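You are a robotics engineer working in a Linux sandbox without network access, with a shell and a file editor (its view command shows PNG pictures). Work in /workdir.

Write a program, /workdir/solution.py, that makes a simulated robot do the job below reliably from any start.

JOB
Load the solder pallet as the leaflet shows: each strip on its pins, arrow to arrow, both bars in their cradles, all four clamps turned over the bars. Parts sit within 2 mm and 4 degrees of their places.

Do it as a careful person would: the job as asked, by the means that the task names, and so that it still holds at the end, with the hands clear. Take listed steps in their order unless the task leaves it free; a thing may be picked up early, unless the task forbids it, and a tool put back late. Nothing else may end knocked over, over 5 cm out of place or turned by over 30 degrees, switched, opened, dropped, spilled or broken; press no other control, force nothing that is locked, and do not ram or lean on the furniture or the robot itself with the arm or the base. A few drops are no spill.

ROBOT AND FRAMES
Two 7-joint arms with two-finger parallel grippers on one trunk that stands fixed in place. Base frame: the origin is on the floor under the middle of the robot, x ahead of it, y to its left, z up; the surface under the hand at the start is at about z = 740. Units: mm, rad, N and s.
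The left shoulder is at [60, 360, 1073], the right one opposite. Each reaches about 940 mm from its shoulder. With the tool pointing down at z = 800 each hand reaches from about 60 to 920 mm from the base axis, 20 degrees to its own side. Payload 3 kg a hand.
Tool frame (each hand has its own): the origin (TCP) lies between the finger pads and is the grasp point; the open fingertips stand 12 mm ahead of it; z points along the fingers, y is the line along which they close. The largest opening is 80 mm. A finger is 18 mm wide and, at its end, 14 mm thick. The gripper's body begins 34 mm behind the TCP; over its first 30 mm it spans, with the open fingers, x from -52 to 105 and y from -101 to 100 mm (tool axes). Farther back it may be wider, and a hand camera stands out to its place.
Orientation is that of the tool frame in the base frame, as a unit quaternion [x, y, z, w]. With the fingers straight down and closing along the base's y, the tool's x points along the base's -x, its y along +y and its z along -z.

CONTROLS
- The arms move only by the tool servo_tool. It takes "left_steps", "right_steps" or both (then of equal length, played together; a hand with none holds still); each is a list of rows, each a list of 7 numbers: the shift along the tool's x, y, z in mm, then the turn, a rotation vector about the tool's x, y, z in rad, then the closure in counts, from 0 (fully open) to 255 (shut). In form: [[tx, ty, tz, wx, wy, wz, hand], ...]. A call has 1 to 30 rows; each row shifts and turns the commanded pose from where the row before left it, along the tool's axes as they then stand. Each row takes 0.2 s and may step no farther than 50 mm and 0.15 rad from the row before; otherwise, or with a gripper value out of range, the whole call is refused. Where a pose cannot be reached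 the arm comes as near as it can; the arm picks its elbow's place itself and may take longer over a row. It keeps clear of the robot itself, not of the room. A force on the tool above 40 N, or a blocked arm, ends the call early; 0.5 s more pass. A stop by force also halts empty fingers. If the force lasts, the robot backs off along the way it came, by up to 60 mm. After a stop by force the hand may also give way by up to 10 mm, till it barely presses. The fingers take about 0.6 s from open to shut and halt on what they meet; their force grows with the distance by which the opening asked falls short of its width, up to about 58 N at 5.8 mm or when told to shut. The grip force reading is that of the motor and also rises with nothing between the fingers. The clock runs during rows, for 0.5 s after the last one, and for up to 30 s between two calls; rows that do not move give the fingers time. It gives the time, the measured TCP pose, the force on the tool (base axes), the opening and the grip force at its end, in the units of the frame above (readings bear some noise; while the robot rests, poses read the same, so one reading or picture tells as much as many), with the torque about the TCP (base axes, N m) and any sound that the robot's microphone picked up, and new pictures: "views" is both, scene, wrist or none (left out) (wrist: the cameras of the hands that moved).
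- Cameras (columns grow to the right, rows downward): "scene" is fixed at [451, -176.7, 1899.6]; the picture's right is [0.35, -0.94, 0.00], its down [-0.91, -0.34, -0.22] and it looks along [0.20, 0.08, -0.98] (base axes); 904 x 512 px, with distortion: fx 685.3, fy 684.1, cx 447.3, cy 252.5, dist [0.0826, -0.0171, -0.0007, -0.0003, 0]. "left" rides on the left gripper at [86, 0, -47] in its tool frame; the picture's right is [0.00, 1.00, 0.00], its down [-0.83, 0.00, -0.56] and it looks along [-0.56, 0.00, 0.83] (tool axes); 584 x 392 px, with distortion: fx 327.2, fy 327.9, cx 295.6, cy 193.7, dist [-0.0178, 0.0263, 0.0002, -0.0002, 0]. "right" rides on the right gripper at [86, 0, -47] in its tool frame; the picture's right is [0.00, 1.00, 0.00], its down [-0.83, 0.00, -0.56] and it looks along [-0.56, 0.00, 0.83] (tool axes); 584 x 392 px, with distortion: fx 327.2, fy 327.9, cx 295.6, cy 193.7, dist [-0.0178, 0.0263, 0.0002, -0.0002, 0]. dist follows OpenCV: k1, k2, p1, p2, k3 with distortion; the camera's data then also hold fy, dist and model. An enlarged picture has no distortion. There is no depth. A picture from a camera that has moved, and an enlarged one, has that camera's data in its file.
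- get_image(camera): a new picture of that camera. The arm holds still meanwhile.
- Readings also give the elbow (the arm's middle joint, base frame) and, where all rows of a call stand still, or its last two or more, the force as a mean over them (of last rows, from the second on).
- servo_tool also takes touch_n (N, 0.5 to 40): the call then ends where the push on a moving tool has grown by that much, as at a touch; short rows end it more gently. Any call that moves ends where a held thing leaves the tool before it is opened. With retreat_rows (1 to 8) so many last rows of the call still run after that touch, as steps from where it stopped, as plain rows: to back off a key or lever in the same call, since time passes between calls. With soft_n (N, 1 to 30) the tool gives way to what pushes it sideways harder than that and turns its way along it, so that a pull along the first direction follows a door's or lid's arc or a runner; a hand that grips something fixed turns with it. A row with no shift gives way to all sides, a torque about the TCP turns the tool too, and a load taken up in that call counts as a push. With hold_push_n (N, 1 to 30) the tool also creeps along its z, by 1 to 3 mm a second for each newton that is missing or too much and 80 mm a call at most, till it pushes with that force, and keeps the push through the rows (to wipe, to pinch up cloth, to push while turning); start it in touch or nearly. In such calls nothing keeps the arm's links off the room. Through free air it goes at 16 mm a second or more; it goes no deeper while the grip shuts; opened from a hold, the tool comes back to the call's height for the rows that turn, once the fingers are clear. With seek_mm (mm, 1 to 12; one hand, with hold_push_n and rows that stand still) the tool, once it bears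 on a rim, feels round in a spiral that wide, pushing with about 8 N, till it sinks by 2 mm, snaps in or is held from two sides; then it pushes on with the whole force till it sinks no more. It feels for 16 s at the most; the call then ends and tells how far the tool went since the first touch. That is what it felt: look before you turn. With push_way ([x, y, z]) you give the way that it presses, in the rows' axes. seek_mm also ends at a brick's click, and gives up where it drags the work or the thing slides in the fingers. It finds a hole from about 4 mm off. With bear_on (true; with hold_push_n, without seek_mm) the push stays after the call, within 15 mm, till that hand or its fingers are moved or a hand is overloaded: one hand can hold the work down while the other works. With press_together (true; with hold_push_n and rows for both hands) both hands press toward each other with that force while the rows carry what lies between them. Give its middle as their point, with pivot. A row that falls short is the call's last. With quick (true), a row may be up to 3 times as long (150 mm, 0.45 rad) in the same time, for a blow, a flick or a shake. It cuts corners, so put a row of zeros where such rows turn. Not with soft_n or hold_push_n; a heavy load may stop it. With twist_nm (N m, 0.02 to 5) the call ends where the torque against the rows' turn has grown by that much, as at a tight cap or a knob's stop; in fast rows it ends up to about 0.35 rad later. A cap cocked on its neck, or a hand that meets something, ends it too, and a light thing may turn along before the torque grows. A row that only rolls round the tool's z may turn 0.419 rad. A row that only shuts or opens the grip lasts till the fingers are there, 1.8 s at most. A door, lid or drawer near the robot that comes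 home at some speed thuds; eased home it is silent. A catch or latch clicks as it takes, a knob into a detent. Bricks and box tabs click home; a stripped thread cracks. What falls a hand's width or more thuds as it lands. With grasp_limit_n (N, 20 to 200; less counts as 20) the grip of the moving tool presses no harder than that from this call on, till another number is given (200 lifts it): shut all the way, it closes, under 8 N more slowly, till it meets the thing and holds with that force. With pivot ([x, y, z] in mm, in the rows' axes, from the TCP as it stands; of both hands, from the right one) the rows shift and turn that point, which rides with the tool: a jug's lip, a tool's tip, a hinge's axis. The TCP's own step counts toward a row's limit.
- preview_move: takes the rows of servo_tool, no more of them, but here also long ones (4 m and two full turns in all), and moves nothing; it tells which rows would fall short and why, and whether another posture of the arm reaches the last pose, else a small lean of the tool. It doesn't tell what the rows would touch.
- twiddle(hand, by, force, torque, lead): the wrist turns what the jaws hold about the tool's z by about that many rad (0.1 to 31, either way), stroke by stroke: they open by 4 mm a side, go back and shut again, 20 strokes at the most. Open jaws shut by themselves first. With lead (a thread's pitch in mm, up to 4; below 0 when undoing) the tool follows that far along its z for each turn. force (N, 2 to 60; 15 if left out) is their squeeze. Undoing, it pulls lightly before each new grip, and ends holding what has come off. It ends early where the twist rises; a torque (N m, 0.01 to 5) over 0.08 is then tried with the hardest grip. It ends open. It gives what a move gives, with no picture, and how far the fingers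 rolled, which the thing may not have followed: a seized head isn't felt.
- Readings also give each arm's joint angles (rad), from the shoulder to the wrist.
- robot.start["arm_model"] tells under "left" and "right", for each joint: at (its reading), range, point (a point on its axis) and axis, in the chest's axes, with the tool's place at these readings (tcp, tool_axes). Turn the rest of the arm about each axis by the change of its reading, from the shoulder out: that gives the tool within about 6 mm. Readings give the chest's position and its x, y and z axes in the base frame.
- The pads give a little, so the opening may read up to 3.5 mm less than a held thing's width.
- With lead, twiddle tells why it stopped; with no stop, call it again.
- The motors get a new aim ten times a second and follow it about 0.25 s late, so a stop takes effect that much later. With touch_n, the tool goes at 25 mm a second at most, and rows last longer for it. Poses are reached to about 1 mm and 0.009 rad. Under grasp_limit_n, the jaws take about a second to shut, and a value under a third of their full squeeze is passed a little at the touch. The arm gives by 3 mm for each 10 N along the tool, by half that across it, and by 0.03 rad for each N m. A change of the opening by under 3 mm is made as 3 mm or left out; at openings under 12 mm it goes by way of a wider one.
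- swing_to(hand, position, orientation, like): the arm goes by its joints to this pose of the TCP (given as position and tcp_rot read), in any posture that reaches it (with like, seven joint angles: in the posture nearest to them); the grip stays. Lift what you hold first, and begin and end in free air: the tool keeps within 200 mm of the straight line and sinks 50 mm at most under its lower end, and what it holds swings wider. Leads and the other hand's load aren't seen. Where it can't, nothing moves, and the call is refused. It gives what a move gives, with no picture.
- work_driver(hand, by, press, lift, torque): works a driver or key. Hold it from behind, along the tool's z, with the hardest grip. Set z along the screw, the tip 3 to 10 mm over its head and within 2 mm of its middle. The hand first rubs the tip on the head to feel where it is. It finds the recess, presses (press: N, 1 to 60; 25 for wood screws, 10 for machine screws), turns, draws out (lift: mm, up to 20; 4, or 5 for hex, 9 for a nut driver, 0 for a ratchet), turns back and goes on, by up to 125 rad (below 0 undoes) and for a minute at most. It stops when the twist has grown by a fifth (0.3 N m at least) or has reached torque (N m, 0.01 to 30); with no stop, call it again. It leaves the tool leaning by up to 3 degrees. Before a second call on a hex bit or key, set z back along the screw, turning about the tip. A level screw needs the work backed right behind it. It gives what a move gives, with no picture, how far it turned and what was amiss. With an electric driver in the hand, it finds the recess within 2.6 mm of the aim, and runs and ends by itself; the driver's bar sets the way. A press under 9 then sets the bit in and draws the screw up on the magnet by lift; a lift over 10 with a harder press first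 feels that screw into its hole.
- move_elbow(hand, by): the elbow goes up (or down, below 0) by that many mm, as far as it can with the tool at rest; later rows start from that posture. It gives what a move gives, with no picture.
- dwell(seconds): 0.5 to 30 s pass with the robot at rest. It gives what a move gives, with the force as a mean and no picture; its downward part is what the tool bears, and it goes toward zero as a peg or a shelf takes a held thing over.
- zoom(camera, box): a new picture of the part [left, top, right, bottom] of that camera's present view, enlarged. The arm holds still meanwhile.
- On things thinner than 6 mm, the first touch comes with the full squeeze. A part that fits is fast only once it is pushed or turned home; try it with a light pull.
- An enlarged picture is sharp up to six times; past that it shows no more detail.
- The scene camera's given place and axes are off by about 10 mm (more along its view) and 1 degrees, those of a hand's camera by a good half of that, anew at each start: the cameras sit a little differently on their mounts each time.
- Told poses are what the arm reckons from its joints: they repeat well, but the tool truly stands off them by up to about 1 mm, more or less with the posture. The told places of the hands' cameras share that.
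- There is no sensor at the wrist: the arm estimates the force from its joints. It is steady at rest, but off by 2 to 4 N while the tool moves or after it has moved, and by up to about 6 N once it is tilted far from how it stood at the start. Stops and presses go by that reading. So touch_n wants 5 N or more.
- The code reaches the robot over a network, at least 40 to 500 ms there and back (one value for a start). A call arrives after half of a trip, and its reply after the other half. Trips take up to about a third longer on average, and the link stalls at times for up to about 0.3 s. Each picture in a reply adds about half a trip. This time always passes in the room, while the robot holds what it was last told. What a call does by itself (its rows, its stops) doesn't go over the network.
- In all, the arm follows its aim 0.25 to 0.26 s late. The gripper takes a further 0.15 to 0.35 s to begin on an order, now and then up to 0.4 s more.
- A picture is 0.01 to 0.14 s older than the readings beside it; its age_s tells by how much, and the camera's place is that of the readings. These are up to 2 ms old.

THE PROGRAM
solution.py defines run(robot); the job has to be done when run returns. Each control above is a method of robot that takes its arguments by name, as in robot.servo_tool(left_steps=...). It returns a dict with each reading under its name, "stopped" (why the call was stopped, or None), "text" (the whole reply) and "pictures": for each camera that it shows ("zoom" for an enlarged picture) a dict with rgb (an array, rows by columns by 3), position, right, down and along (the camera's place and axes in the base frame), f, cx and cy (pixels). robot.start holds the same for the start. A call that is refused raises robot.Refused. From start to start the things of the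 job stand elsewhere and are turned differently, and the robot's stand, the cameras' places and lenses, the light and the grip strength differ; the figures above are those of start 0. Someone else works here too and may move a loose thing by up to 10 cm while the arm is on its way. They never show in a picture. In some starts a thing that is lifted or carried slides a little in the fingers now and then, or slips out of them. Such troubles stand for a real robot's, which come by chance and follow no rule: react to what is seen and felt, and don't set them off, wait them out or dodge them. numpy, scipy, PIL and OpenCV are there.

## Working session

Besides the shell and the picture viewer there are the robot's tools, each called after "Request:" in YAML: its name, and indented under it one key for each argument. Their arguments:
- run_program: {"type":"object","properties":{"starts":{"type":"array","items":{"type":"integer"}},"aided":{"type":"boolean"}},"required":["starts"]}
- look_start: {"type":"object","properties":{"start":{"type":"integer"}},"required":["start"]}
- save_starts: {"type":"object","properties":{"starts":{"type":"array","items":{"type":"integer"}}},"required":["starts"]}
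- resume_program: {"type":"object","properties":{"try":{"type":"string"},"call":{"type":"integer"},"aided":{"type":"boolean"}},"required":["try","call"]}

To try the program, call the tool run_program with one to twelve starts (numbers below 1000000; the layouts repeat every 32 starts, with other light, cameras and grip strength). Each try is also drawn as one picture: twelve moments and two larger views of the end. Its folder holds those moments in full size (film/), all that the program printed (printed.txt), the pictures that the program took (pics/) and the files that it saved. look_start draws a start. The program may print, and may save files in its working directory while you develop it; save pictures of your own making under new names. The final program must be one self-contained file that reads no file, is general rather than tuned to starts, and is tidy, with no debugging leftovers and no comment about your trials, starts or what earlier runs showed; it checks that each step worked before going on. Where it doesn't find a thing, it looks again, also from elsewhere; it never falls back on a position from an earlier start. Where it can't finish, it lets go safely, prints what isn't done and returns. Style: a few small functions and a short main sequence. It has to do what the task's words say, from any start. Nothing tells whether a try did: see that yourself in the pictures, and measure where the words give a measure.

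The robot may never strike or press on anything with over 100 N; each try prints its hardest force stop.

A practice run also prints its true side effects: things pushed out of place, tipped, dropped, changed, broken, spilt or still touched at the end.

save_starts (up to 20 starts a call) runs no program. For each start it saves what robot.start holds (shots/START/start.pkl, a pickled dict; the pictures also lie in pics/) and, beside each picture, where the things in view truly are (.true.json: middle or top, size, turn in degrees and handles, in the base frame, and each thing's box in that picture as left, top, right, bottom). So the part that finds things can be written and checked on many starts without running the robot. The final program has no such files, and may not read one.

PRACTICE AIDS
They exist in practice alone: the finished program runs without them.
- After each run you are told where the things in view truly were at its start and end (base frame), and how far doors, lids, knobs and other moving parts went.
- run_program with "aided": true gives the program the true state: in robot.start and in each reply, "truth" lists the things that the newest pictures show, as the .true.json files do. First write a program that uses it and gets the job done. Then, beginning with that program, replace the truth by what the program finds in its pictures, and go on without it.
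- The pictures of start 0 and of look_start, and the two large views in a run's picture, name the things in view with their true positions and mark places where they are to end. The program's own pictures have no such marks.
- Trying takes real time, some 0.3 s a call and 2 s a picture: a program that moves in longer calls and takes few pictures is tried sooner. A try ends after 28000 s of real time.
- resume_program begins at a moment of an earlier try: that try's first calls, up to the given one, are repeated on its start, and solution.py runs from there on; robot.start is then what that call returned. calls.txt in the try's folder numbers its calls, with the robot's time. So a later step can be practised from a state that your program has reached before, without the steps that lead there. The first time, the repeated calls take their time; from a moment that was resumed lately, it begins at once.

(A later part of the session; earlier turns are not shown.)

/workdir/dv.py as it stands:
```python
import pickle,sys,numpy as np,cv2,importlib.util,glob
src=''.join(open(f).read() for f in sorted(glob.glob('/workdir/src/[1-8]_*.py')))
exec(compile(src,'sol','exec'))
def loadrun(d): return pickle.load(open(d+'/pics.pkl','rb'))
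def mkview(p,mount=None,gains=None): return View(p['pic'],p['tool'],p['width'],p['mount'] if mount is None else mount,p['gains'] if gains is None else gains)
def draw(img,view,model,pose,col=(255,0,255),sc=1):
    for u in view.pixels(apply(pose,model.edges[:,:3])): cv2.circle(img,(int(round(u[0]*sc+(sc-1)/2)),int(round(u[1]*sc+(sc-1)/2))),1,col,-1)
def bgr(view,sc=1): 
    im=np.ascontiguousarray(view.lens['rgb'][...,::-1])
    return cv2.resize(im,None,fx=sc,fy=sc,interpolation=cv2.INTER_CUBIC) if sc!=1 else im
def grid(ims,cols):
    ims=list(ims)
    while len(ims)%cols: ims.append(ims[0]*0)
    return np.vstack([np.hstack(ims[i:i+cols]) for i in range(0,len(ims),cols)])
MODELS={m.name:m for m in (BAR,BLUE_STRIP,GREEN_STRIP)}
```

```bash
cd /workdir && cat src/4_arm.py src/5_bench.py
```

```text
# ---------------------------------------------------------------- one arm

UPPER_ARM, FOREARM, WRIST_OFFSET, WRIST_LENGTH = 326.6, 392.8, 88, 207
MAX_STRETCH, MAX_ROLL = 712, 150 * DEG
PLAY = 8.5
CAMERA = frame(86, 0, -47, ry=-34.2 * DEG)
# Points on the gripper's body and camera that come nearest to things, in the tool frame.
HAND = np.vstack([underside(box(0, 0, 33, 102, -34, 0), 14), underside(box(85, 0, 12, 16, -37, 0), 12),
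                  corners(box(27, 0, 79, 16, -100, -55)), corners(box(0, 0, 33, 102, -100, -60))])


def fingers(opening):
    right = np.vstack([underside(box(0, 7.5, 9, 7.5, 12, 0), 8), underside(box(0, 20, 10, 6, -8, 0), 10)])
    right[:, 1] += opening / 2
    return np.vstack([right, right * [1, -1, 1]])


class Arm:
    """Moves one hand along straight lines. aim is the commanded pose, pose the measured one."""

    def __init__(self, robot, hand):
        self.robot, self.hand, self.side = robot, hand, 1 if hand == "left" else -1
        self.shoulder = np.add(robot.start["chest position"], robot.start["arm_model"][hand]["point"][0])
        self.porch, self.rest = (frame(380, self.side * y, 1050) @ DOWN for y in (230, 430))
        self.mount, self.gains, self.table = np.zeros(6), np.ones(3), None
        self.read(robot.start)
        self.aim, self.opening = self.pose, 80
        self.held, self.grasp, self.span = None, None, None

    def read(self, reply):
        turn = Rotation.from_quat(reply[self.hand + "_tcp_rot"]).as_rotvec()
        self.pose = frame(*reply[self.hand + "_position"], *turn)
        self.width, self.joints = reply[self.hand + "_width"], reply[self.hand + "_joint angles"]

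    def look(self):
        picture = self.robot.get_image(camera=self.hand)["pictures"][self.hand]
        return View(picture, self.pose, self.width, self.mount, self.gains)

    def bearing(self, pose):
        return np.arctan2(pose[1, 3] - self.shoulder[1], pose[0, 3] - self.shoulder[0])

    def split(self, pose):
        """Place, lean and yaw of a tool pose; the yaw is the one within the last joint's range."""
        axis = np.cross([0, 0, -1], pose[:3, 2])
        lean = axis * np.arctan2(norm(axis), -pose[2, 2]) / max(norm(axis), 1e-9)
        middle = self.bearing(pose) - self.side * 45 * DEG
        return np.r_[pose[:3, 3], lean[:2], middle + wrap(heading(frame(0, 0, 0, *-lean) @ pose @ DOWN) - middle)]

    def stretch(self, pose):
        """How far from the shoulder the wrist has to be."""
        reach = pose[:3, 3] - WRIST_LENGTH * pose[:3, 2] - self.shoulder
        along = reach @ pose[:3, 2]
        return np.hypot(np.sqrt(reach @ reach - along ** 2) - WRIST_OFFSET, along)

    def reaches(self, pose, slack=0):
        stretch, bearing = self.stretch(pose), self.bearing(pose)
        outward = max(pose[0, 2] * np.cos(bearing) + pose[1, 2] * np.sin(bearing), 0)
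        return (260 + 500 * outward - slack < stretch < MAX_STRETCH + slack and self.side * pose[1, 3] > -260 - slack
                and abs(self.split(pose)[5] - bearing + self.side * 45 * DEG) < MAX_ROLL + slack * DEG)

    def shape(self):
        """The low points of the hand and of what it holds, in the tool frame."""
        points = [HAND, fingers(max(self.width, self.opening))]
        if self.held is not None:
            points.append(apply(inv(self.grasp), footprint(self.held, 0)))
        return np.vstack(points)

    def path(self, stops, step):
        poses = [stops[0]]
        for start, end in zip(stops, stops[1:]):
            start, end = self.split(start), self.split(end)
            count = int(max(norm((end - start)[:3]) / step, norm((end - start)[3:]) / 0.12)) + 1
            poses += [frame(*q[:5]) @ frame(rz=q[5]) @ DOWN for q in np.linspace(start, end, count + 1)[1:]]
        return poses

    def move(self, *stops, step=45, opening=None, **options):
        """Go through the stops; False if the arm was stopped or ended far from the last one."""
        self.opening = self.opening if opening is None else opening
        poses = self.path([self.aim, *stops, stops[-1]], step)
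        rows = [[*map(float, unframe(inv(a) @ b)), 255 * (1 - self.opening / 80)] for a, b in zip(poses, poses[1:])]
        for first in range(0, len(rows), 30):
            reply = self.robot.servo_tool(**{self.hand + "_steps": rows[first:first + 30]}, **options)
            self.read(reply)
            if reply["stopped"]:
                break
        miss = unframe(inv(stops[-1]) @ self.pose)
        arrived = not reply["stopped"] and norm(miss[:3]) < 7 and norm(miss[3:]) < 5 * DEG
        self.aim = stops[-1] if arrived else self.pose
        return arrived

    def resting(self):
        return apart(self.pose, self.rest) < 30

    def unwind(self):
        """At rest, bring the elbow back over the shoulder; it drifts round as the hand goes to and fro."""
        turn = Rotation.from_matrix(self.rest[:3, :3]).as_quat()
        with suppress(self.robot.Refused):
            self.read(self.robot.swing_to(hand=self.hand, position=self.rest[:3, 3].tolist(), orientation=turn.tolist(),
                                          like=[0, -0.7, 0, 2.8, 0, 1.1, 0]))
            self.aim = self.pose

    def approach(self, goal, *heights):
        """Sink in stages to just over the goal, taking up the arm's own error at each."""
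        for height in heights:
            self.aim = self.pose
            if not self.move(raised(goal, height), step=10, touch_n=18):
                return

    def jaws(self, opening):
        self.opening = opening
        self.read(self.robot.servo_tool(**{self.hand + "_steps": [[0, 0, 0, 0, 0, 0, 255 * (1 - opening / 80)]]}))

    def lower(self, goal, step, force=10):
        """Go down gently; returns how far above the goal the hand has ended."""
        self.aim = self.pose
        self.move(raised(goal, self.pose[2, 3] - goal[2, 3] - step), goal, step=step, touch_n=force)
        return self.pose[2, 3] - goal[2, 3]

    def rise(self, height):
        self.move(raised(self.aim, height), step=12)

    def grip(self, model, grasp, span):
        """Shut the fingers on a part; grasp is the tool's pose in its frame. Opens again after a miss."""
        self.jaws(0)
        self.held, self.grasp, self.span = model, grasp, span
        if not self.has_part():
            self.jaws(span + PLAY)

    def let_go(self, play):
        self.jaws(min(self.span + play, 80))
        self.held = None

    def has_part(self):
        if self.held is not None and abs(self.span - 1 - self.width) > 2.5:
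            self.held = None
        return self.held is not None


# ---------------------------------------------------------------- the bench and the way over it

# From the pallet's middle: how far the free room extends to either side, and the lane in front of it.
BENCH_HALF_WIDTH, LANE = 640, -170
CELL = 3
CELLS = level_grid(np.arange(150, 1300, CELL), np.arange(-1000, 800, CELL), TABLE)


class Unfinished(Exception):
    """The job cannot be carried on."""


def cell_of(points):
    index = np.rint((points[..., :2] - CELLS[0, 0, :2]) / CELL).astype(int)
    return np.clip(index, 0, np.array(CELLS.shape[:2]) - 1)


def lookup(layer, points):
    return layer[tuple(cell_of(points).T)]


def paint(layer, pose, block, margin):
    """Raise the layer to the box's top, over its footprint and a margin around it."""
    points = apply(pose, corners(block + [[-margin, -margin, 0], [margin, margin, 0]]))
    mask = cv2.fillConvexPoly(np.zeros(layer.shape, np.uint8), cv2.convexHull(np.int32(cell_of(points)[:, ::-1])), 1)
    np.maximum(layer, points[:, 2].max(), out=layer, where=mask > 0)


def clearance(heights, pose, points):
    points = apply(pose, points)
    return (points[:, 2] - lookup(heights, points)).min()


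class Bench:
    """What is known of the table: the pallet's pose, the loose parts and the filled seats."""

    def __init__(self, robot):
        self.arms = [Arm(robot, "right"), Arm(robot, "left")]
        self.pallet, self.loose, self.filled, self.shut = None, [], set(), set()
        self.seen, self.bare = np.zeros((2, *CELLS.shape[:2]), bool)
        self.backdrop = np.full(CELLS.shape[:2], TABLE)

    def missing(self):
        """The kinds of part that are needed and not known to lie anywhere."""
        needed = Counter(seat.model for seat in SEATS if seat not in self.filled)
        return list(needed - Counter(UPRIGHT[part.model.name] for part in self.loose))

    def lacks(self, part):
        return UPRIGHT[part.model.name] in self.missing() and not any(known.covers(part.pose) for known in self.loose)

    def note(self, sightings):
        """Take the best of the (merit, part) sightings for the missing parts."""
        for merit, part in sorted(sightings, key=lambda sighting: -sighting[0]):
            if merit and self.lacks(part):
                self.loose.append(part)

    def loaded(self, without=None):
        return [(self.pallet @ seat.pose, block) for seat in self.filled if seat is not without
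                for block in seat.model.boxes]

    def solids(self, without=None):
        loose = [(part.pose, block) for part in self.loose if part is not without for block in part.model.boxes]
        return loose + self.loaded() + [(self.pallet, block) for block in PALLET.boxes + PINS]

    def heights(self, without=None, margin=3):
        """The top of everything but one part, for each cell. Anything may stand beside the bench."""
        layer = self.backdrop.copy()
        if self.pallet is not None:
            layer[abs(CELLS[..., 1] - self.pallet[1, 3]) > BENCH_HALF_WIDTH] = TABLE + 600
            for pose, block in self.solids(without):
                paint(layer, pose, block, margin)
        return layer


def routes(bench, arm, goal):
    """Stops on ways to the goal, best first. A part goes low, so that it cannot fall far, and round the clamps."""
    start, shape = arm.porch if arm.resting() else arm.aim, arm.shape()

    def above(pose, level, pull=0):
        inward = frame(rz=arm.bearing(pose))[:2, 0] * -min(pull, max(arm.stretch(pose) - 450, 0))
        return frame(*inward, max(TABLE + level - apply(pose, shape)[:, 2].min(), 0)) @ pose

    if arm.held is not None and apart(start, goal) > 40:
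        gates = [frame(min(bench.pallet[0, 3] + LANE - pose[0, 3], 0)) @ pose for pose in (start, goal)]
        for detour in ([], gates[1:], gates):
            if all(map(arm.reaches, detour)):
                yield [above(pose, 28) for pose in (start, *detour, goal)]
    for level, pull in product((62, 120, 200), (0, 80, 160, 240)):
        yield [above(start, level), above(start, level, pull), above(goal, level, pull), above(goal, level)]


def travel(bench, arm, goal, opening=None):
    """Go up, over everything and down to the goal. The other arm, and a twisted one, first go to rest."""
    for each in bench.arms if goal is not arm.rest else ():
        if abs(each.joints[0]) > 1.3 or each is not arm and not each.resting():
            travel(bench, each, each.rest)
    arm.opening = arm.opening if opening is None else opening
    heights, shape = bench.heights(), arm.shape()
    for stops in routes(bench, arm, arm.porch if goal is arm.rest else goal):
        if all(arm.stretch(pose) < MAX_STRETCH + 5 and clearance(heights, pose, shape) > 5
               for pose in arm.path(stops, 20)[1:-1]):
            break
    arrived = arm.move(*stops, goal, step=45 if arm.held is None else 35)
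    if goal is arm.rest:
        arm.unwind()
    return arrived


def vantage(bench, arm, target, height, turn=0, pitch=10):
    """A pose from which the camera faces the target from this height, near this turn and pitch."""
    heights = bench.heights()
    choices = product(range(-180, 181, 15), range(-35, 31, 5), (0, 60, 120))
    for t, p, back in sorted(choices, key=lambda c: abs(c[0] - turn) + 3 * abs(c[1] - pitch) + 2 * c[2]):
        bearing = frame(rz=arm.bearing(target))
        pose = bearing @ frame(rz=t * DEG) @ DOWN @ frame(ry=p * DEG)
        camera = pose @ CAMERA
        pose[:3, 3] = target[:3, 3] + camera[:3, 2] * height / camera[2, 2] - camera[:3, 3] - back * bearing[:3, 0]
        if arm.reaches(pose, -8) and clearance(heights, pose, np.vstack([HAND, fingers(80)])) > 25:
            return pose
    return None


def look_at(bench, arm, target, height, turn=0, pitch=10):
    pose = vantage(bench, arm, target, height, turn, pitch)
    if pose is not None:
        travel(bench, arm, pose, opening=80)
    return arm.look()


def free_arm(bench, pose):
    return min(bench.arms, key=lambda arm: (arm.held is not None, norm(pose[:2, 3] - arm.shoulder[:2])))


# ---------------------------------------------------------------- looking around

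def search_pallet(bench):
    """Look for the pallet where it was last seen, then all over the table."""
    places = [frame(x, y, TABLE) for x in (680, 520) for y in (-150, 200, -450)]
    for place in ([] if bench.pallet is None else [bench.pallet]) + places:
        view = look_at(bench, free_arm(bench, place), place, 380)
        fit = find_pallet(view, place[:2, 3], 320)
        if fit:
            bench.pallet = level_pose(fit.pose, TABLE if bench.pallet is None else bench.pallet[2, 3])
            return view
    raise Unfinished("the pallet was not found")


def track_pallet(bench, view, blockers=()):
    """The pallet's pose as this picture shows it and its strips, or None if it is not where it was."""
    strips = [seat.model.edges + np.pad(seat.pose[:3, 3], (0, 5)) for seat in bench.filled if seat.model is not BAR]
    model = replace(PALLET, edges=np.vstack([PALLET.edges, *strips]))
    fits = [align(view, model, bench.pallet, LEVEL, spans, bench.loaded() + list(blockers))
            for spans in ((4, 3, 2), (12, 6, 3, 2))]
    fit = max(fits, key=lambda fit: fit.evidence)
    if fit.detail < 0.5 or fit.quality < 1.0:
        return None
    bench.pallet = level_pose(fit.pose, bench.pallet[2, 3])
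    return fit.pose


def is_at(model, pose, goal, tolerance):
    points = corners(model.boxes[0])
    miss = apply(pose, points) - apply(goal, points)
    return norm(miss[:, :2], axis=1).max() < tolerance and abs(miss[:, 2]).max() < tolerance + 1.2


def is_seated(bench, view, pallet, seat):
    """Whether the picture shows a part of the right kind lying in this seat."""
    goal = pallet @ seat.pose
    fit = align(view, seat.model, goal, FLAT if seat.model is BAR else ASKEW, (4, 3, 2), bench.loaded(without=seat))
    return fit.outline > 0.6 and fit.detail > 0.4 and is_at(seat.model, fit.pose, goal, 1.8)


def check_seats(bench):
    """Look at each row of the pallet, twice if a part seems to be gone, and note the filled seats."""
    search_pallet(bench)
    for row in ROWS:
        seats, seated = [seat for seat in SEATS[::-1] if seat.pose[0, 3] == row], set()
        for turn in (0, 60):
            place = bench.pallet @ frame(row)
            arm = free_arm(bench, place)
            view = look_at(bench, arm, place, 190, turn * arm.side, pitch=20)
            pallet = track_pallet(bench, view)
            for seat in seats if pallet is not None else ():
                if is_seated(bench, view, pallet, seat):
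                    seated.add(seat)
                    bench.filled.add(seat)
            gone = bench.filled.intersection(seats) - seated
            if pallet is not None and not gone:
                break
        if pallet is not None:
            bench.filled -= gone


def calibrate(bench, arm):
    """Find the camera's true mount and white balance from several views of the empty pallet."""
    for _ in range(3):
        sights = []
        for height, turn, pitch in ((230, 0, 25), (200, 75 * arm.side, 10), (170, 0, -10),
                                    (200, -70 * arm.side, 10), (230, -150 * arm.side, 20), (170, -20 * arm.side, 10)):
            view = look_at(bench, arm, bench.pallet, height, turn, pitch)
            fit = find_pallet(view, bench.pallet[:2, 3], 140, [bench.pallet])
            if fit:
                sights.append((view, fit.marks, fit.pose))
        sights = [sight for sight in sights if apart(sight[2], sights[-1][2]) < 30]
        if len(sights) >= 4 and fit_mount(bench, arm, sights) < 1.0:
            view = sights[0][0]
            plate, table = (np.median(sample(view.rgb, view.pixels(apply(sights[0][2], [points])))[0], 0)
                            for points in ([(x, y, PLATE) for x in (-25, 0, 25) for y in (-120, -100, 100, 120)],
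                                           [(x + dx, y, 0) for x in ROWS for dx in (-12, 0) for y in COLUMNS]))
            arm.gains = plate.mean() / plate
            arm.table = table * arm.gains
            return
        search_pallet(bench)
    raise Unfinished(f"the {arm.hand} camera could not be calibrated")


def fit_mount(bench, arm, sights):
    """Fit the mount and the pallet's pose to the views' marks; returns the error in pixels."""
    start = level_pose(sights[-1][2], bench.pallet[2, 3])
    give = np.array([10, 10, 15, 0.03, 0.03, 0.03, 1e3, 1e3, 0.5, 0.002, 0.002, 10])

    def errors(x):
        return np.concatenate([misses(view, marks, start @ frame(*x[6:]), view.told @ frame(*x[:6])) * 0.3
                               for view, marks, _ in sights] + [x / give])

    fit = least_squares(errors, np.zeros(12), x_scale=give.clip(0, 1))
    error = fit.fun[:-12].std() / 0.3
    if error < 1.0:
        pallet = start @ frame(*fit.x[6:])
        arm.mount, bench.pallet = fit.x[:6], level_pose(pallet, pallet[2, 3])
    return error


def loose_parts(bench, arm, view, model, place, radius, guesses=()):
    """(merit, part) for all that looks like this kind of part, near the place and not in a filled seat."""
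    def seated(pose):
        return any(seat.model is model and is_at(model, *(level_pose(p, 0) for p in (pose @ turn, bench.pallet @ seat.pose)), 10)
                   for seat in bench.filled for turn in (np.eye(4), HALF_TURN))

    roughs = candidates(view, model, table_colour(view, arm.table), place[:2, 3], radius, 6)
    fits = [fit_part(view, model, rough, bench.pallet) for rough in [*roughs, *guesses] if not seated(rough)]
    return [(merit, part) for merit, part in fits if not seated(part.pose)]


def sweep(bench, views):
    """Look over the table from above. Notes the parts that lie free; returns all that may be a part."""
    sightings = []
    for x, y, height in views:
        arm, place = bench.arms[y > 0], bench.pallet @ frame(x, y)
        view = look_at(bench, arm, place, height)
        rgb, valid = top_view(view, CELLS)
        bench.seen |= valid
        bench.bare |= valid & table_like(rgb, table_colour(view, arm.table))
        sightings += [(merit * lies_free(view, part, arm.table), part) for model in bench.missing()
                      for merit, part in loose_parts(bench, arm, view, model, place, 380)]
    bench.note(sightings)
    map_backdrop(bench)
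    return [part for _, part in sightings]


def inspect(bench, suspects, turn):
    """Look from close by at what may be a missing part that has fallen on the pallet, against something or over."""
    visited = []
    for part in sorted(suspects, key=lambda part: apart(part.pose, bench.pallet)):
        around = lookup(bench.bare, apply(part.pose, footprint(part.model, 25))).mean()
        if (bench.lacks(part) and (around > 0.2 or on_pallet(bench.pallet, part))
                and not any(other.model is part.model and apart(other.pose, part.pose) < 30 for other in visited)):
            visited.append(part)
            arm = free_arm(bench, part.pose)
            view = look_at(bench, arm, part.pose, 180, turn * arm.side, pitch=20)
            bench.note(loose_parts(bench, arm, view, UPRIGHT[part.model.name], part.pose, 60, [part.pose]))
            map_backdrop(bench)


def survey(bench):
    """Find the loose parts, the bare table and what stands behind the pallet; look harder while one is missing."""
    check_seats(bench)
    bench.loose, bench.seen[:], bench.bare[:] = [], False, False
    wide = [(0, y, 400) for y in (-350, -120, 120, 350)]
    near = [(x, y, 300) for y in (440, 240, 50, -50, -240, -440) for x in (-130, 130)]
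    for views, turn in ((wide, 0), (near, 70)):
        inspect(bench, sweep(bench, views), turn)
        if not bench.missing():
            return


def map_backdrop(bench):
    """Take whatever is behind the pallet, and neither table nor part, to rise like the leaflet."""
    known = np.zeros(CELLS.shape[:2])
    for pose, block in bench.solids():
        paint(known, pose, block, 14)
    behind = CELLS[..., 0] > bench.pallet[0, 3] + 125
    standing = np.uint8(bench.seen & ~bench.bare & behind & (known == 0))
    standing = cv2.morphologyEx(standing, cv2.MORPH_OPEN, np.ones((9, 9)))
    depth = np.maximum.accumulate(cv2.dilate(standing, np.ones((1, 7))), 0).cumsum(0) * CELL
    bench.backdrop = TABLE + np.minimum(2.0 * depth, 280)
```

```bash
cd /workdir && cat src/6_plans.py
```

```text
# ---------------------------------------------------------------- planning

@dataclass
class Carry:
    """An arm takes the part, seen as lying at start, by a grasp: to its seat, or else to a spot."""
    cost: float
    arm: Arm
    part: Part
    start: np.ndarray
    grasp: np.ndarray
    span: float
    spot: np.ndarray = None


@dataclass
class Drag:
    """An arm presses its shut fingertips on the part and draws it over the table by shift."""
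    arm: Arm
    part: Part
    press: np.ndarray
    shift: np.ndarray


@cache
def grasps(model):
    """(cost, tool pose in the part's frame, span) for each way to grip it, easiest first."""
    ways = []
    for (cost, span, tips), turn, pitch in product(model.grips, (0, np.pi), np.arange(-15, 26, 5) * DEG):
        tool = frame(z=12 * np.cos(pitch) + 9 * abs(np.sin(pitch))) @ DOWN @ frame(ry=pitch)
        ways.append((cost + max(pitch, -2 * pitch) / (5 * DEG), frame(rz=turn) @ tips @ tool, span))
    return sorted(ways, key=lambda way: way[0])


@cache
def open_hand(span):
    return np.vstack([HAND, fingers(span + PLAY)])


def fits(arm, heights, pose, points, slack=0):
    return arm.reaches(pose, slack) and clearance(heights, pose, points) > 1


def takes(bench, part, heights, slack=0):
    """The ways to pick the part up, easiest first. A bar may be taken either way round."""
    starts = [part.pose] + [part.pose @ HALF_TURN] * (part.model is BAR)
    for (cost, grasp, span), arm, start in product(grasps(part.model), bench.arms, starts):
        if fits(arm, heights, start @ grasp, open_hand(span), slack):
            yield Carry(cost, arm, part, start, grasp, span)


def can_seat(bench, arm, heights, seat, grasp, span, slack=0):
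    """Whether this grasp takes a part to the seat; fingers at a strip's ends would cover its holes."""
    return span == seat.model.grips[0][1] and fits(arm, heights, bench.pallet @ seat.pose @ grasp, HAND, slack)


def plan_direct(bench, part, seat):
    """Carry the part straight to its seat or, if it is overturned, to the other hand."""
    heights = bench.heights(part)
    return next((take for take in takes(bench, part, heights) if part.model is not seat.model
                 or can_seat(bench, take.arm, heights, seat, take.grasp, take.span)), None)


def free_spots(bench, model, heights, *near):
    """Poses on the bare table with room for the part and the fingers, by their distance from these."""
    taken = ~bench.bare | (heights > TABLE)
    places = [frame(x, y, bench.pallet[2, 3]) for x in range(420, 860, 30) for y in range(-600, 400, 30)]
    outline = footprint(model, (15, 38 - model.boxes[0][1, 1]))
    for place in sorted(places, key=lambda place: sum(apart(place, pose) for pose in near)):
        if not lookup(taken, place[None, :3, 3])[0]:
            spots = (place @ frame(rz=turn * DEG) for turn in sorted(range(-150, 181, 30), key=abs))
            yield from (spot for spot in spots if not lookup(taken, apply(spot, outline)).any())


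def plan_staging(bench, part, seat):
    """Carry the part to a spot from which one arm can take it to its seat."""
    heights = bench.heights(part)
    firsts = list(islice(takes(bench, part, heights), 10))
    seconds = [(arm, grasp, span) for (_, grasp, span), arm in product(grasps(seat.model), bench.arms)
               if can_seat(bench, arm, heights, seat, grasp, span, -2)][:4]
    for spot in free_spots(bench, part.model, heights, part.pose, bench.pallet @ seat.pose) if firsts else ():
        if any(fits(arm, heights, spot @ grasp, open_hand(span), -10) for arm, grasp, span in seconds):
            for take in firsts:
                if fits(take.arm, heights, spot @ take.grasp, open_hand(take.span), -10):
                    return replace(take, spot=spot)
    return None


def plan_drag(bench, part):
    """Draw a part that no grasp reaches, and away from what it touches, to where one does."""
    heights, shape = bench.heights(part), np.vstack([HAND, fingers(0)])
    arm, flat = free_arm(bench, part.pose), level_pose(part.pose, bench.pallet[2, 3])
    presses = []
    for lean, turn, along in product((15, 22, 28, 34, 40, 45), (0, 20, -20, 40, -40, 60, -60),
                                     (0, 30, -30, 55, -55) if part.model.is_bar else (0, 15, -15)):
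        point = apply(part.pose, [along, 0, part.model.boxes[-1][1, 2]])
        presses.append(frame(*point, rz=arm.bearing(flat) + np.pi + turn * DEG) @ DOWN
                       @ frame(ry=lean * DEG) @ frame(9, 0, -12))
    presses = [press for press in presses if fits(arm, heights, raised(press, -2), shape)]
    outline = apply(flat, footprint(part.model, 2))
    for length, turn in product((50, 80, 110, 140, 180), sorted(range(-170, 181, 10), key=abs)):
        way = -length * frame(rz=arm.bearing(flat) + turn * DEG)[:3, 0]
        shifts = [frame(*way * share) for share in np.linspace(0, 1, 11)]
        overlaps = [(lookup(heights, apply(shift, outline)) > TABLE + 5).mean() for shift in shifts]
        end = shifts[-1] @ flat
        if (overlaps[0] < 0.5 and overlaps[-1] == 0 and np.diff(overlaps).max() <= 0
                and end[0, 3] > bench.pallet[0, 3] + LANE - 30):
            ends = islice(takes(bench, Part(part.model, end), heights, -12), 1)
            for _, press in product(ends, presses):
                if all(fits(arm, heights, shift @ press, shape) for shift in shifts):
                    return Drag(arm, part, press, shifts[-1])
    return None


def plan(bench, seat):
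    """The next move that brings a part of the right kind to this seat or nearer to it."""
    parts = sorted((part for part in bench.loose if part.model.name == seat.model.name),
                   key=lambda part: apart(part.pose, bench.pallet @ seat.pose))
    parts = [part for part in parts if on_pallet(bench.pallet, part)] or parts
    direct = [carry for carry in (plan_direct(bench, part, seat) for part in parts) if carry]
    others = chain((plan_staging(bench, part, seat) for part in parts), (plan_drag(bench, part) for part in parts))
    return min(direct, key=lambda carry: carry.cost) if direct else next(filter(None, others), None)
```

```bash
cd /workdir && cat src/7_steps.py src/8_main.py src/9_dev.py build.sh
```

```text
# ---------------------------------------------------------------- handling the parts

MEETING = (590, 0, TABLE + 240)


def spot_again(bench, arm, part, expected):
    """Take the part's pose from a new picture of the hand's camera, if it is about where expected."""
    sightings = loose_parts(bench, arm, arm.look(), UPRIGHT[part.model.name], expected, 40, [expected])
    merit, found = max((sighting for sighting in sightings if apart(sighting[1].pose, expected) < 40),
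                       key=lambda sighting: sighting[0], default=(0, None))
    if merit:
        backwards = found.model is BAR and found.pose[:3, 0] @ expected[:3, 0] < 0
        part.model, part.pose = found.model, found.pose @ HALF_TURN if backwards else found.pose
    return merit > 0


def pick(bench, carry):
    """Look at the part from close by, grip it and lift it."""
    arm, part, model, start = carry.arm, carry.part, carry.part.model, carry.start
    for _ in range(3):
        travel(bench, arm, raised(start @ carry.grasp, 90 if model.is_bar else 55), opening=carry.span + PLAY)
        if not spot_again(bench, arm, part, start):
            survey(bench)
            return False
        goal = part.pose @ carry.grasp
        if part.model is not model or not fits(arm, bench.heights(part), goal, open_hand(carry.span), 5):
            return False
        if apart(part.pose, start) < 12 and abs(wrap(heading(part.pose) - heading(start))) < 10 * DEG:
            break
        start = part.pose
    arm.approach(goal, 22)
    if arm.lower(goal, 3) < 3:
        squared = unframe(inv(goal) @ arm.pose) * (1, 0, 1, 0, 1, 0)
        arm.grip(model, carry.grasp @ frame(*squared), carry.span)
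    arm.rise(25)
    if not arm.has_part():
        survey(bench)
        return False
    bench.loose.remove(part)
    return True


def check_grip(arm, view):
    """Measure how the part sits in the fingers; returns its pose, or None."""
    pose = find_held(view, arm.held, arm.pose @ inv(arm.grasp)) if arm.has_part() else None
    if pose is not None:
        arm.grasp = inv(pose) @ arm.pose
    return pose


def release(arm):
    arm.let_go(5)
    arm.rise(50)


def put_down(bench, arm, spot):
    """Stand the held part on the table."""
    model = arm.held
    travel(bench, arm, raised(spot @ arm.grasp, 25))
    check_grip(arm, arm.look())
    if not arm.has_part():
        return False
    if arm.lower(raised(spot @ arm.grasp, -1), 2) > 5:
        arm.rise(30)
        return False
    release(arm)
    bench.loose.append(Part(model, spot))
    return True


def set_aside(bench, arm):
    """Put what the hand holds on the nearest free spot, or else on whatever is under it."""
    tried = []
    while arm.has_part() and len(tried) < 4:
        heights = bench.heights()
        spot = next((spot for spot in free_spots(bench, arm.held, heights, arm.pose)
                     if all(apart(spot, other) > 100 for other in tried)
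                     and fits(arm, heights, spot @ arm.grasp, open_hand(arm.span), -10)), None)
        if spot is None:
            break
        tried.append(spot)
        put_down(bench, arm, spot)
    if arm.has_part():
        arm.lower(level_pose(arm.pose @ inv(arm.grasp), TABLE) @ arm.grasp, 4)
        release(arm)


def handover(giver):
    """The giver's pose, and the other hand's grasp from the overturned part's top, at its far end."""
    model = giver.held
    given = inv(model.righted) @ giver.grasp
    taken = frame(np.sign(given[0, 3]) * model.grips[0][2][0, 3], 0, 17, rz=np.pi * (given[0, 0] > 0)) @ DOWN
    if not model.is_bar:
        return frame(*MEETING, rx=-giver.side * 90 * DEG) @ DOWN, taken
    across = frame(rz=-giver.side * 90 * DEG) @ DOWN
    top_ahead = (across @ inv(given))[0, 2] > 0
    return frame(0, giver.side * 60) @ frame(*MEETING, ry=-90 * DEG * top_ahead) @ across, taken @ HALF_TURN


def turn_over(bench, giver):
    """Pass an overturned part to the other hand, which stands it on its foot."""
    model, taker = giver.held, next(arm for arm in bench.arms if arm is not giver)
    upright, (meeting, taken) = UPRIGHT[model.name], handover(giver)
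    giver.rise(100)
    if travel(bench, giver, meeting) and giver.has_part():
        goal = giver.pose @ inv(giver.grasp) @ model.righted @ taken
        if taker.move(taker.porch, goal @ frame(z=-100), opening=60) and taker.move(goal, step=5, touch_n=12):
            taker.grip(upright, taken, 2 * upright.boxes[0][1, 1])
        if taker.has_part():
            giver.let_go(25)
        free = giver if taker.has_part() else taker
        free.move(free.aim @ frame(z=-100), step=15)
    set_aside(bench, taker)


def seat_part(bench, arm, seat):
    """Line the held part up with its pins or cradles by sight, lower it and let go once it is home."""
    model = seat.model
    hover = 40 if model is BAR else 24
    for _ in range(5):
        travel(bench, arm, raised(bench.pallet @ seat.pose @ arm.grasp, hover))
        view = arm.look()
        held = check_grip(arm, view)
        if held is None:
            return False
        pallet = track_pallet(bench, view, [(held, block) for block in model.boxes])
        if pallet is None:
            search_pallet(bench)
            continue
        goal = pallet @ seat.pose @ arm.grasp
        if not fits(arm, bench.heights(margin=0), goal, HAND, 6):
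            return False
        if not is_at(model, held, raised(pallet @ seat.pose, hover), 5):
            continue
        arm.approach(goal, 18, 13, 8.5)
        if not arm.has_part():
            return False
        if arm.lower(raised(goal, -1), 1.2, 18 if model is BAR else 10) < 2.5 and arm.has_part():
            # A clamp's wing may now hide the bar's end; the cradles only let it down if it is right.
            held = arm.pose @ inv(arm.grasp) if model is BAR else check_grip(arm, arm.look())
            if held is not None and is_at(model, held, pallet @ seat.pose, 2):
                release(arm)
                return True
        arm.rise(15)
    return False


def drag(bench, job):
    """Look at the part from above the fingertips, press on it and draw it nearer."""
    arm, part, before = job.arm, job.part, job.part.pose
    travel(bench, arm, raised(job.press, 60), opening=0)
    if not spot_again(bench, arm, part, before):
        return survey(bench)
    if apart(part.pose, before) < 4:
        press = raised(frame(*(part.pose - before)[:3, 3]) @ job.press, -2.5)
        arm.approach(press, 25, 12)
        if not arm.move(press, step=2, touch_n=15):
            press = raised(arm.pose, -1.5)
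        arm.move(press, job.shift @ press, step=5)
        part.pose = job.shift @ part.pose
        arm.rise(60)
        if not spot_again(bench, arm, part, part.pose):
            survey(bench)


def carry_on(bench, carry, seat):
    """Take the part in the hand to its spot or its seat; False if that went wrong."""
    if carry.spot is not None:
        return put_down(bench, carry.arm, carry.spot)
    if carry.arm.held is not seat.model:
        turn_over(bench, carry.arm)
    elif seat_part(bench, carry.arm, seat):
        view = carry.arm.look()
        pallet = track_pallet(bench, view, [(bench.pallet @ seat.pose, block) for block in seat.model.boxes])
        if pallet is not None and is_seated(bench, view, pallet, seat):
            bench.filled.add(seat)
    return seat in bench.filled


def load(bench, seats):
    """Fill the seats in their order, going back to any that turns out to be empty."""
    effort = dict.fromkeys(seats, 0)
    while not bench.filled.issuperset(seats):
        seat = next(seat for seat in seats if seat not in bench.filled)
        job = plan(bench, seat)
        effort[seat] += 1 if job else 4
        if effort[seat] > 14:
            raise Unfinished(f"a {seat.model.name} could not be put in its place")
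        if job is None:
            survey(bench)
        elif isinstance(job, Drag):
            drag(bench, job)
        elif pick(bench, job) and not carry_on(bench, job, seat):
            set_aside(bench, job.arm)
            survey(bench)
        if bench.filled.issuperset(seats):
            check_seats(bench)


# ---------------------------------------------------------------- the clamps

def clamp_frame(pallet, clamp, angle):
    """The clamp's pose when it has been turned by this angle from open towards shut."""
    x, side = clamp
    return pallet @ frame(x, side * CLAMP_Y, rz=-side * angle)


def clamp_angle(bench, view, clamp):
    """How far the picture shows the clamp turned towards shut, or None."""
    pallet = track_pallet(bench, view)
    if pallet is None:
        return None
    around = view.silhouette(clamp_frame(pallet, clamp, 0), box(0, 0, 20, 20, 26, 48))
    red = around & (view.rgb[..., 0] > 1.8 * view.rgb[..., 1] + 5)
    angles = np.arange(-6, 97) * DEG
    wings = (view.silhouette(clamp_frame(pallet, clamp, angle), WING) for angle in angles)
    overlaps = [(wing & red).sum() / max((wing | red).sum(), 100) for wing in wings]
    return angles[np.argmax(overlaps)] if max(overlaps) > 0.55 else None


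def fork_poses(bench, arm, clamp, angles, lean, flip):
    """Tool poses with the fingers astride the wing at these angles, leaning away from the shoulder."""
    away = frame(rz=arm.bearing(clamp_frame(bench.pallet, clamp, 0)))
    tilt = away @ frame(ry=-lean) @ inv(away)
    poses = []
    for angle in angles:
        wing = clamp_frame(bench.pallet, clamp, angle) @ frame(z=45 + 12 * np.sin(lean))
        poses.append(frame(*wing[:3, 3]) @ tilt @ frame(rz=heading(wing) + flip) @ DOWN)
    return poses


def plan_turn(bench, clamp, angle):
    """The arm, its lean and its poses for turning the clamp from this angle to a little past shut."""
    heights, angles = bench.heights(margin=0), np.linspace(angle, 103 * DEG, 12)
    arms = sorted(bench.arms, key=lambda arm: arm.stretch(clamp_frame(bench.pallet, clamp, 0) @ DOWN))
    for lean, arm, flip in product(np.arange(0, 26, 4) * DEG, arms, (0, np.pi)):
        poses = fork_poses(bench, arm, clamp, angles, lean, flip)
        if all(fits(arm, heights, pose, HAND) for pose in poses):
            return arm, lean, flip, angles
    raise Unfinished("a clamp is out of reach")


def close_clamp(bench, clamp):
    """Set the fingers loosely astride the red wing and turn it to its stop; check by sight."""
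    angle = 0
    for _ in range(6):
        arm, lean, flip, angles = plan_turn(bench, clamp, angle)
        travel(bench, arm, raised(fork_poses(bench, arm, clamp, angles, lean, flip)[0], 50), opening=28)
        angle = clamp_angle(bench, arm.look(), clamp)
        if angle is None:
            search_pallet(bench)
            angle = 0
        elif abs(angle - angles[0]) < 12 * DEG:
            poses = fork_poses(bench, arm, clamp, np.linspace(angle, angles[-1], 12), lean, flip)
            arm.approach(poses[0], 22)
            if arm.lower(poses[0], 4) < 3:
                arm.jaws(10 + 10 * np.sin(lean))
                arm.move(*poses[1:], poses[-2])
                arm.jaws(28)
            arm.rise(50)
            angle = clamp_angle(bench, arm.look(), clamp) or 0
        if angle > 84 * DEG:
            return bench.shut.add(clamp)
    raise Unfinished("a clamp could not be turned over its bar")


# ---------------------------------------------------------------- the job

def clear_hands(bench):
    for arm in sorted(bench.arms, key=lambda arm: not arm.has_part()):
        set_aside(bench, arm)
        travel(bench, arm, arm.rest, opening=80)


def report(bench):
    undone = [f"a {seat.model.name} is not in its place" for seat in SEATS if seat not in bench.filled]
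    undone += ["a clamp is not turned over its bar" for clamp in CLAMPS if clamp not in bench.shut]
    print("Not done: " + "; ".join(undone) if undone else "The pallet is loaded and clamped.")


def run(robot):
    bench = Bench(robot)
    try:
        search_pallet(bench)
        for arm in bench.arms[::-1]:
            calibrate(bench, arm)
        survey(bench)
        load(bench, STRIP_SEATS)
        load(bench, SEATS)
        for clamp in CLAMPS:
            close_clamp(bench, clamp)
        check_seats(bench)
    except (Unfinished, robot.Refused) as problem:
        print("Stopped:", problem)
    clear_hands(bench)
    report(bench)

# ================= development logging
import pickle as _pk, time as _tm, traceback as _tb
_LOG=open('log.txt','w'); _PICS=[]; _DEPTH=[0]; _ST={}
def _fmt(v):
    if isinstance(v,np.ndarray) and v.shape==(4,4):
        z=np.degrees(np.arccos(np.clip(abs(v[2,2]),0,1)))
        return '[%.1f %.1f %.1f h%.1f t%.1f]'%(*v[:3,3],np.degrees(heading(v if v[2,2]>0 else v@DOWN)),z)
    if isinstance(v,np.ndarray): return str(v.round(2).tolist()) if v.size<13 else ''
    if isinstance(v,Part): return v.model.name+('OVER' if v.model.righted is not None else '')+_fmt(v.pose)
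    if isinstance(v,Carry): return 'Carry(%s %s %s w%.0f c%.1f %s)'%(v.arm.hand,_fmt(v.part),_fmt(v.grasp),v.span,v.cost,_fmt(v.spot))
    if isinstance(v,Drag): return 'Drag(%s %s %s %s)'%(v.arm.hand,_fmt(v.part),_fmt(v.press),_fmt(v.shift))
    if isinstance(v,Model): return v.name
    if isinstance(v,Arm): return v.hand
    if isinstance(v,(Bench,View)): return ''
    if isinstance(v,(list,tuple)): return '('+' '.join(_fmt(x) for x in v[:9])+')'
    if isinstance(v,float): return '%.2f'%v
    return str(v)
def _log(*a): _LOG.write('  '*_DEPTH[0]+' '.join(_fmt(x) for x in a)+'\n'); _LOG.flush()
def _trace(name,enter=True):
    if name not in globals(): return
    f=globals()[name]
    def g(*a,**k):
        if enter: _log('>'+name,*a)
        _DEPTH[0]+=1; t=_tm.process_time()
        try: r=f(*a,**k)
        finally: _DEPTH[0]-=1
        _log('<'+name,r,'%.1fs'%(_tm.process_time()-t)); return r
    globals()[name]=g
for _n in ('calibrate','survey','pick','seat_part','put_down','drag','close_clamp','load','search_pallet','set_aside','check_seats','sweep','turn_over'): _trace(_n)
for _n in ('fit_mount','track_pallet','find_held','plan','spot_again','clamp_angle','is_seated','spot','plan_turn'): _trace(_n,False)
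_note=Bench.note
def _note2(self,s):
    n=len(self.loose); _note(self,s); _log('noted',*self.loose[n:],'missing',*self.missing())
Bench.note=_note2
_app=Arm.approach
def _app2(self,goal,*hs):
    for h in hs:
        _app(self,goal,h); e=unframe(inv(raised(goal,h))@self.pose); _log('err',np.r_[e[:3],np.degrees(e[3:])])
Arm.approach=_app2
_al=align
def align(view,model,*a,**k):
    f=_al(view,model,*a,**k)
    c=_tb.extract_stack()[-2].name
    if c in ('track_pallet','is_seated','find_held','clamp_angle') and (c!='find_held' or f.outline>0.5): _log('fit',model,f.pose,float(f.outline),float(f.detail),len(f.marks[0]),int(f.evidence))
    return f
_cg=check_grip
def check_grip(arm,view):
    g=arm.grasp; r=_cg(arm,view)
    if r is not None:
        e=unframe(inv(arm.grasp)@g); _log('slide',arm.held,np.r_[(inv(arm.grasp)-inv(g))[:3,3],np.degrees(e[3:])])
    return r
_look=Arm.look
def _look2(self):
    v=_look(self); b=_ST.get('bench'); 
    _PICS.append(dict(pic=v.lens,tool=v.tool,width=self.width,mount=self.mount,gains=self.gains,table=self.table,hand=self.hand,pallet=b.pallet,held=self.held and self.held.name,over=self.held and self.held.righted is not None,grasp=self.grasp,filled=[SEATS.index(s) for s in b.filled],tag='/'.join(f.name for f in _tb.extract_stack()[:-1] if f.name not in('g','run','_run','<module>'))[-60:],truth=_ST.get('truth')))
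    _log('pic',len(_PICS)-1); return v
Arm.look=_look2
_binit=Bench.__init__
def _binit2(self,robot): _ST['bench']=self; _binit(self,robot)
Bench.__init__=_binit2
class _Robot:
    def __init__(s,r): s.r=r; s.start=r.start; s.Refused=r.Refused; s.n=0; _ST['truth']=r.start.get('truth')
    def __getattr__(s,n):
        def f(**k):
            rep=getattr(s.r,n)(**k); s.n+=1
            if rep.get('truth'): _ST['truth']=rep['truth']
            if n!='get_image' and n!='preview_move':
                h='left' if 'left_steps' in k or k.get('hand')=='left' else 'right'
                a=[x for x in _ST['bench'].arms if x.hand==h][0]
                T=frame(*rep[h+'_position'],*Rotation.from_quat(rep[h+'_tcp_rot']).as_rotvec())
                snd=[l for l in rep['text'].split('\n') if 'sound' in l or 'heard' in l]
                _log('.%d'%s.n,h[0],T,'w',rep[h+'_width'],'F',str(rep[h+'_force']),'j',str([round(x,1) for x in rep[h+'_joint angles']]),'t',rep['clock'],('STOP '+rep['stopped'][:110]) if rep['stopped'] else '',*snd)
            return rep
        return f
_run=run
def run(robot):
    try: _run(_Robot(robot))
    except Exception: _log(_tb.format_exc()); raise
    finally:
        b=_ST['bench']; _log('END',*b.loose)
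        _pk.dump(dict(pics=_PICS,bare=b.bare,backdrop=b.backdrop,loose=[(p.model.name,p.pose) for p in b.loose],pallet=b.pallet,mount=[a.mount for a in b.arms]),open('pics.pkl','wb'))

TOSS={0:(100,135,None),3:(100,135,None),6:(80,130,None),7:(70,125,None)}
_co=carry_on
def carry_on(bench,carry,seat):
    k=SEATS.index(seat); arm=carry.arm
    if k in TOSS and arm.held is seat.model:
        roll,h,where=TOSS.pop(k); _log('TOSS',k)
        near=bench.pallet@frame(*where) if where else next(free_spots(bench,BAR,bench.heights(),bench.pallet@frame(-40,290)))
        yaw=min((0,np.pi),key=lambda a:abs(wrap(a-heading(arm.pose@DOWN))))
        arm.rise(100); travel(bench,arm,frame(*near[:2,3],TABLE+h,rx=-arm.side*roll*DEG)@frame(rz=yaw)@DOWN)
        arm.jaws(70); arm.has_part(); arm.rise(80)
        return False
    if DROP and k not in _DROPPED and carry.spot is None and arm.held is seat.model:
        _DROPPED.add(k); _ST['drop']=(arm,_RNG.uniform(0,1))
    try: return _co(bench,carry,seat)
    finally: _ST['drop']=None
DROP=False; _DROPPED=set(); _RNG=np.random.default_rng(int(_tm.time()))
_mv=Arm.move
def _mv2(self,*stops,**k):
    d=_ST.get('drop')
    if not d or d[0] is not self or self.held is None: return _mv(self,*stops,**k)
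    _ST['drop']=None
    poses=self.path([self.aim,*stops,stops[-1]],k.get('step',45))
    n=len(poses)-1; at=int(n*(0.45+0.55*d[1]))-3
    rows=[[*map(float,unframe(inv(a)@b)),255 if i<at else 255*(1-(self.span+12)/80)] for i,(a,b) in enumerate(zip(poses,poses[1:]))][:at+4]
    first=len(rows)%30
    for part in (rows[:first],rows[first:]):
        if part: self.read(self.robot.servo_tool(**{self.hand+'_steps':part}))
    self.aim=self.pose; self.rise(15); self.jaws(0); _log('DROP',self.held,inv(_ST['bench'].pallet)@self.pose); return False
Arm.move=_mv2
#!/bin/bash
cd /workdir
if [ "$1" = final ]; then cat src/[1-8]_*.py > solution.py; else cat src/[1-9]_*.py > solution.py; fi
python3 -c "import ast;ast.parse(open('solution.py').read())" && wc -l solution.py
```

```bash
cd /workdir && cat t23.py | head -20; ls runs | tail -3; python3 t23.py 024_start128:98,99,100,101,112,113
```

```text
from dv import *
ims=[]
for a in sys.argv[1:]:
    run,idx=a.split(':'); R=loadrun('runs/'+run)
    for i in map(int,idx.split(',')):
        p=R['pics'][i]; im=bgr(mkview(p),1.3); cv2.putText(im,'%s %d'%(run,i),(4,14),0,0.5,(0,255,255),1); ims.append(im)
cv2.imwrite('pics/t6.png',grid(ims,2))
022_start142
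023_start142
024_start128
```

View /workdir/pics/t6.png

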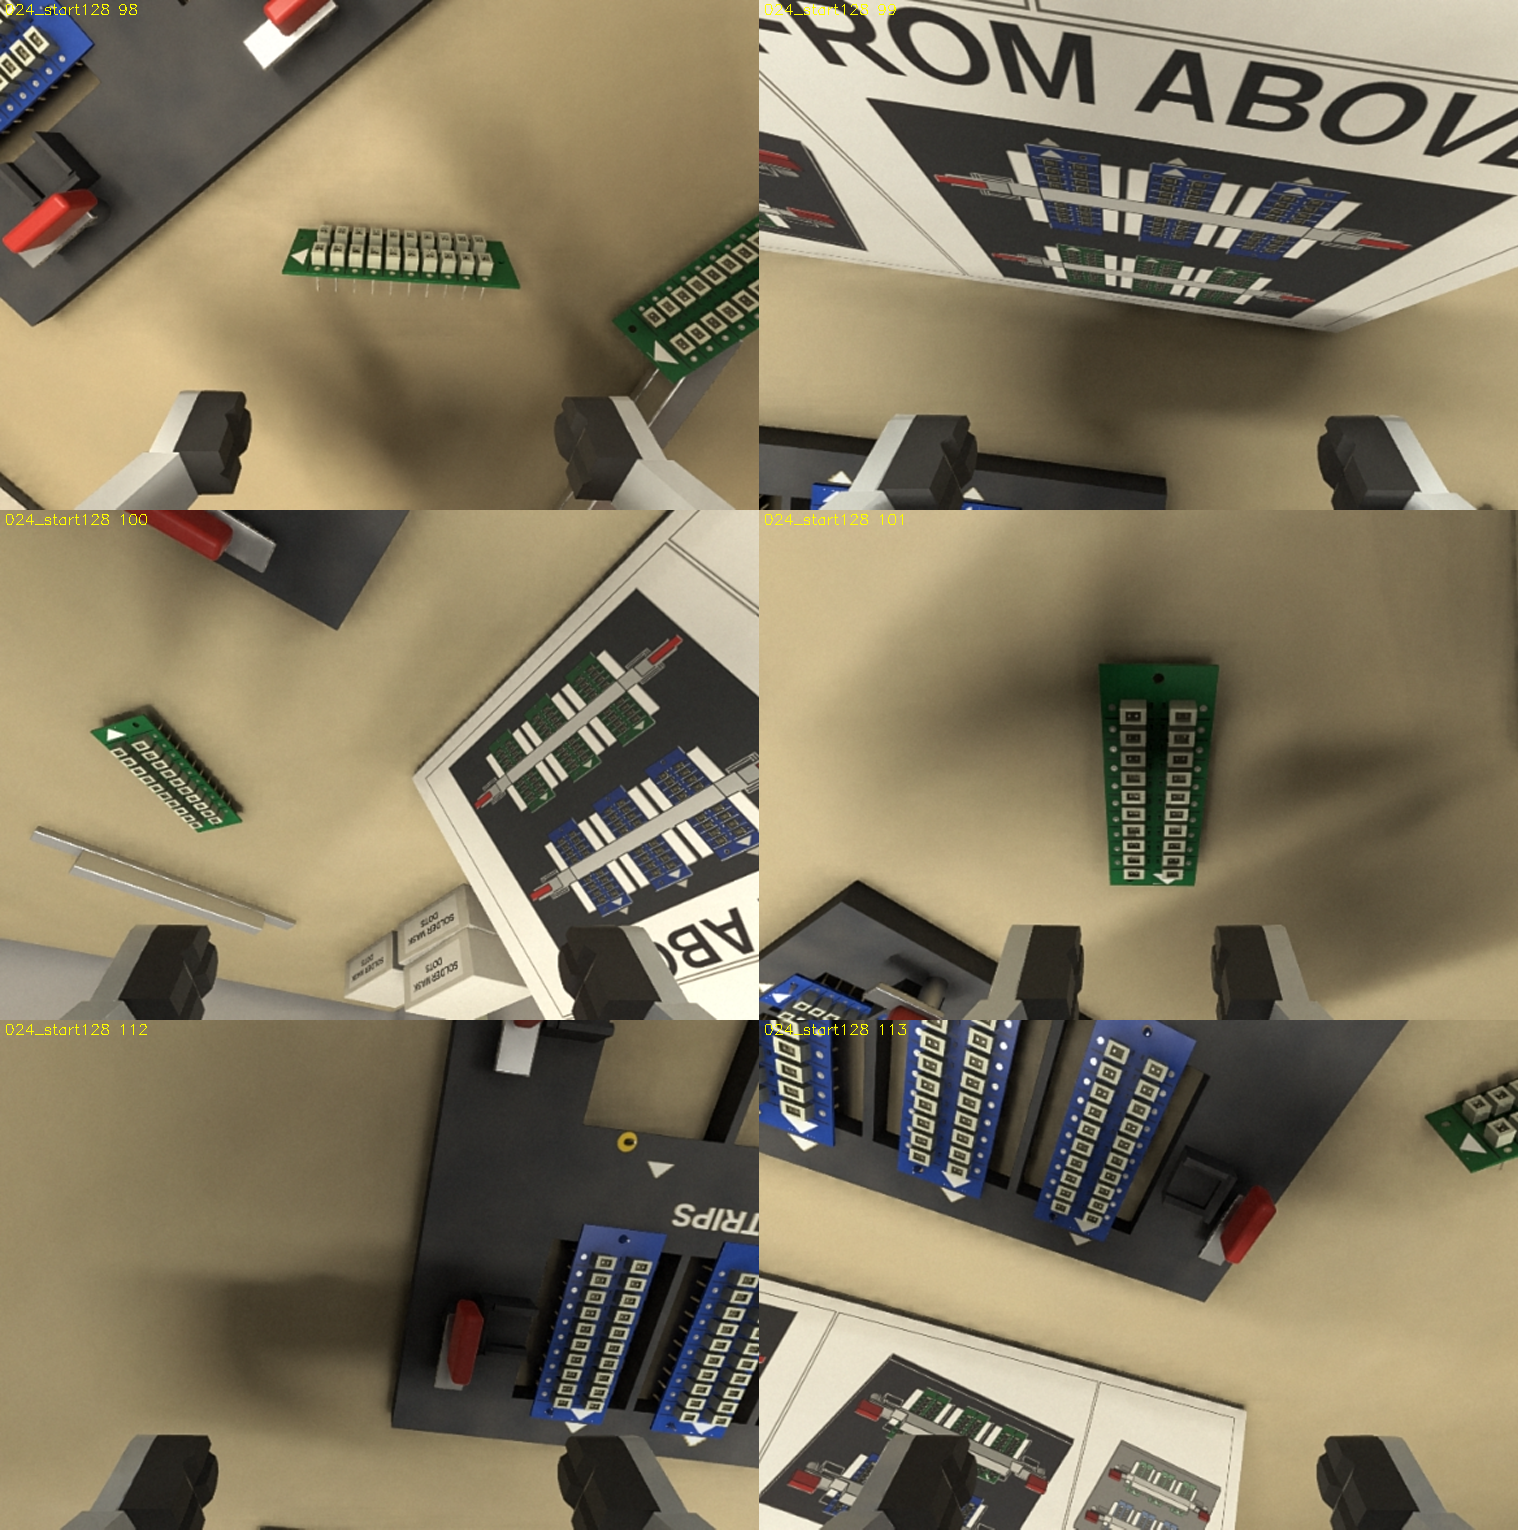

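```bash
cd /workdir && sed -i 's/^TOSS=.*/TOSS={}/; s/^DROP=False/DROP=True/' src/9_dev.py && ./build.sh && cat lg.sh lg2.sh
```

```text
1488 solution.py
#!/bin/bash
# brief log
grep -v '^ *\.[0-9]* .* t [0-9.]* $\|^ *err\|^ *fit \|^ *pic ' $1/log.txt | cut -c1-${2:-170}
#!/bin/bash
./lg.sh $1 ${2:-150} | grep -v "is_seated True\|search_pallet\|find_held\|check_seats\|<survey\|>load\|<load\|>pick\|<pick True\|spot_again True\|>seat_part\|set_aside\|<close_clamp"
```

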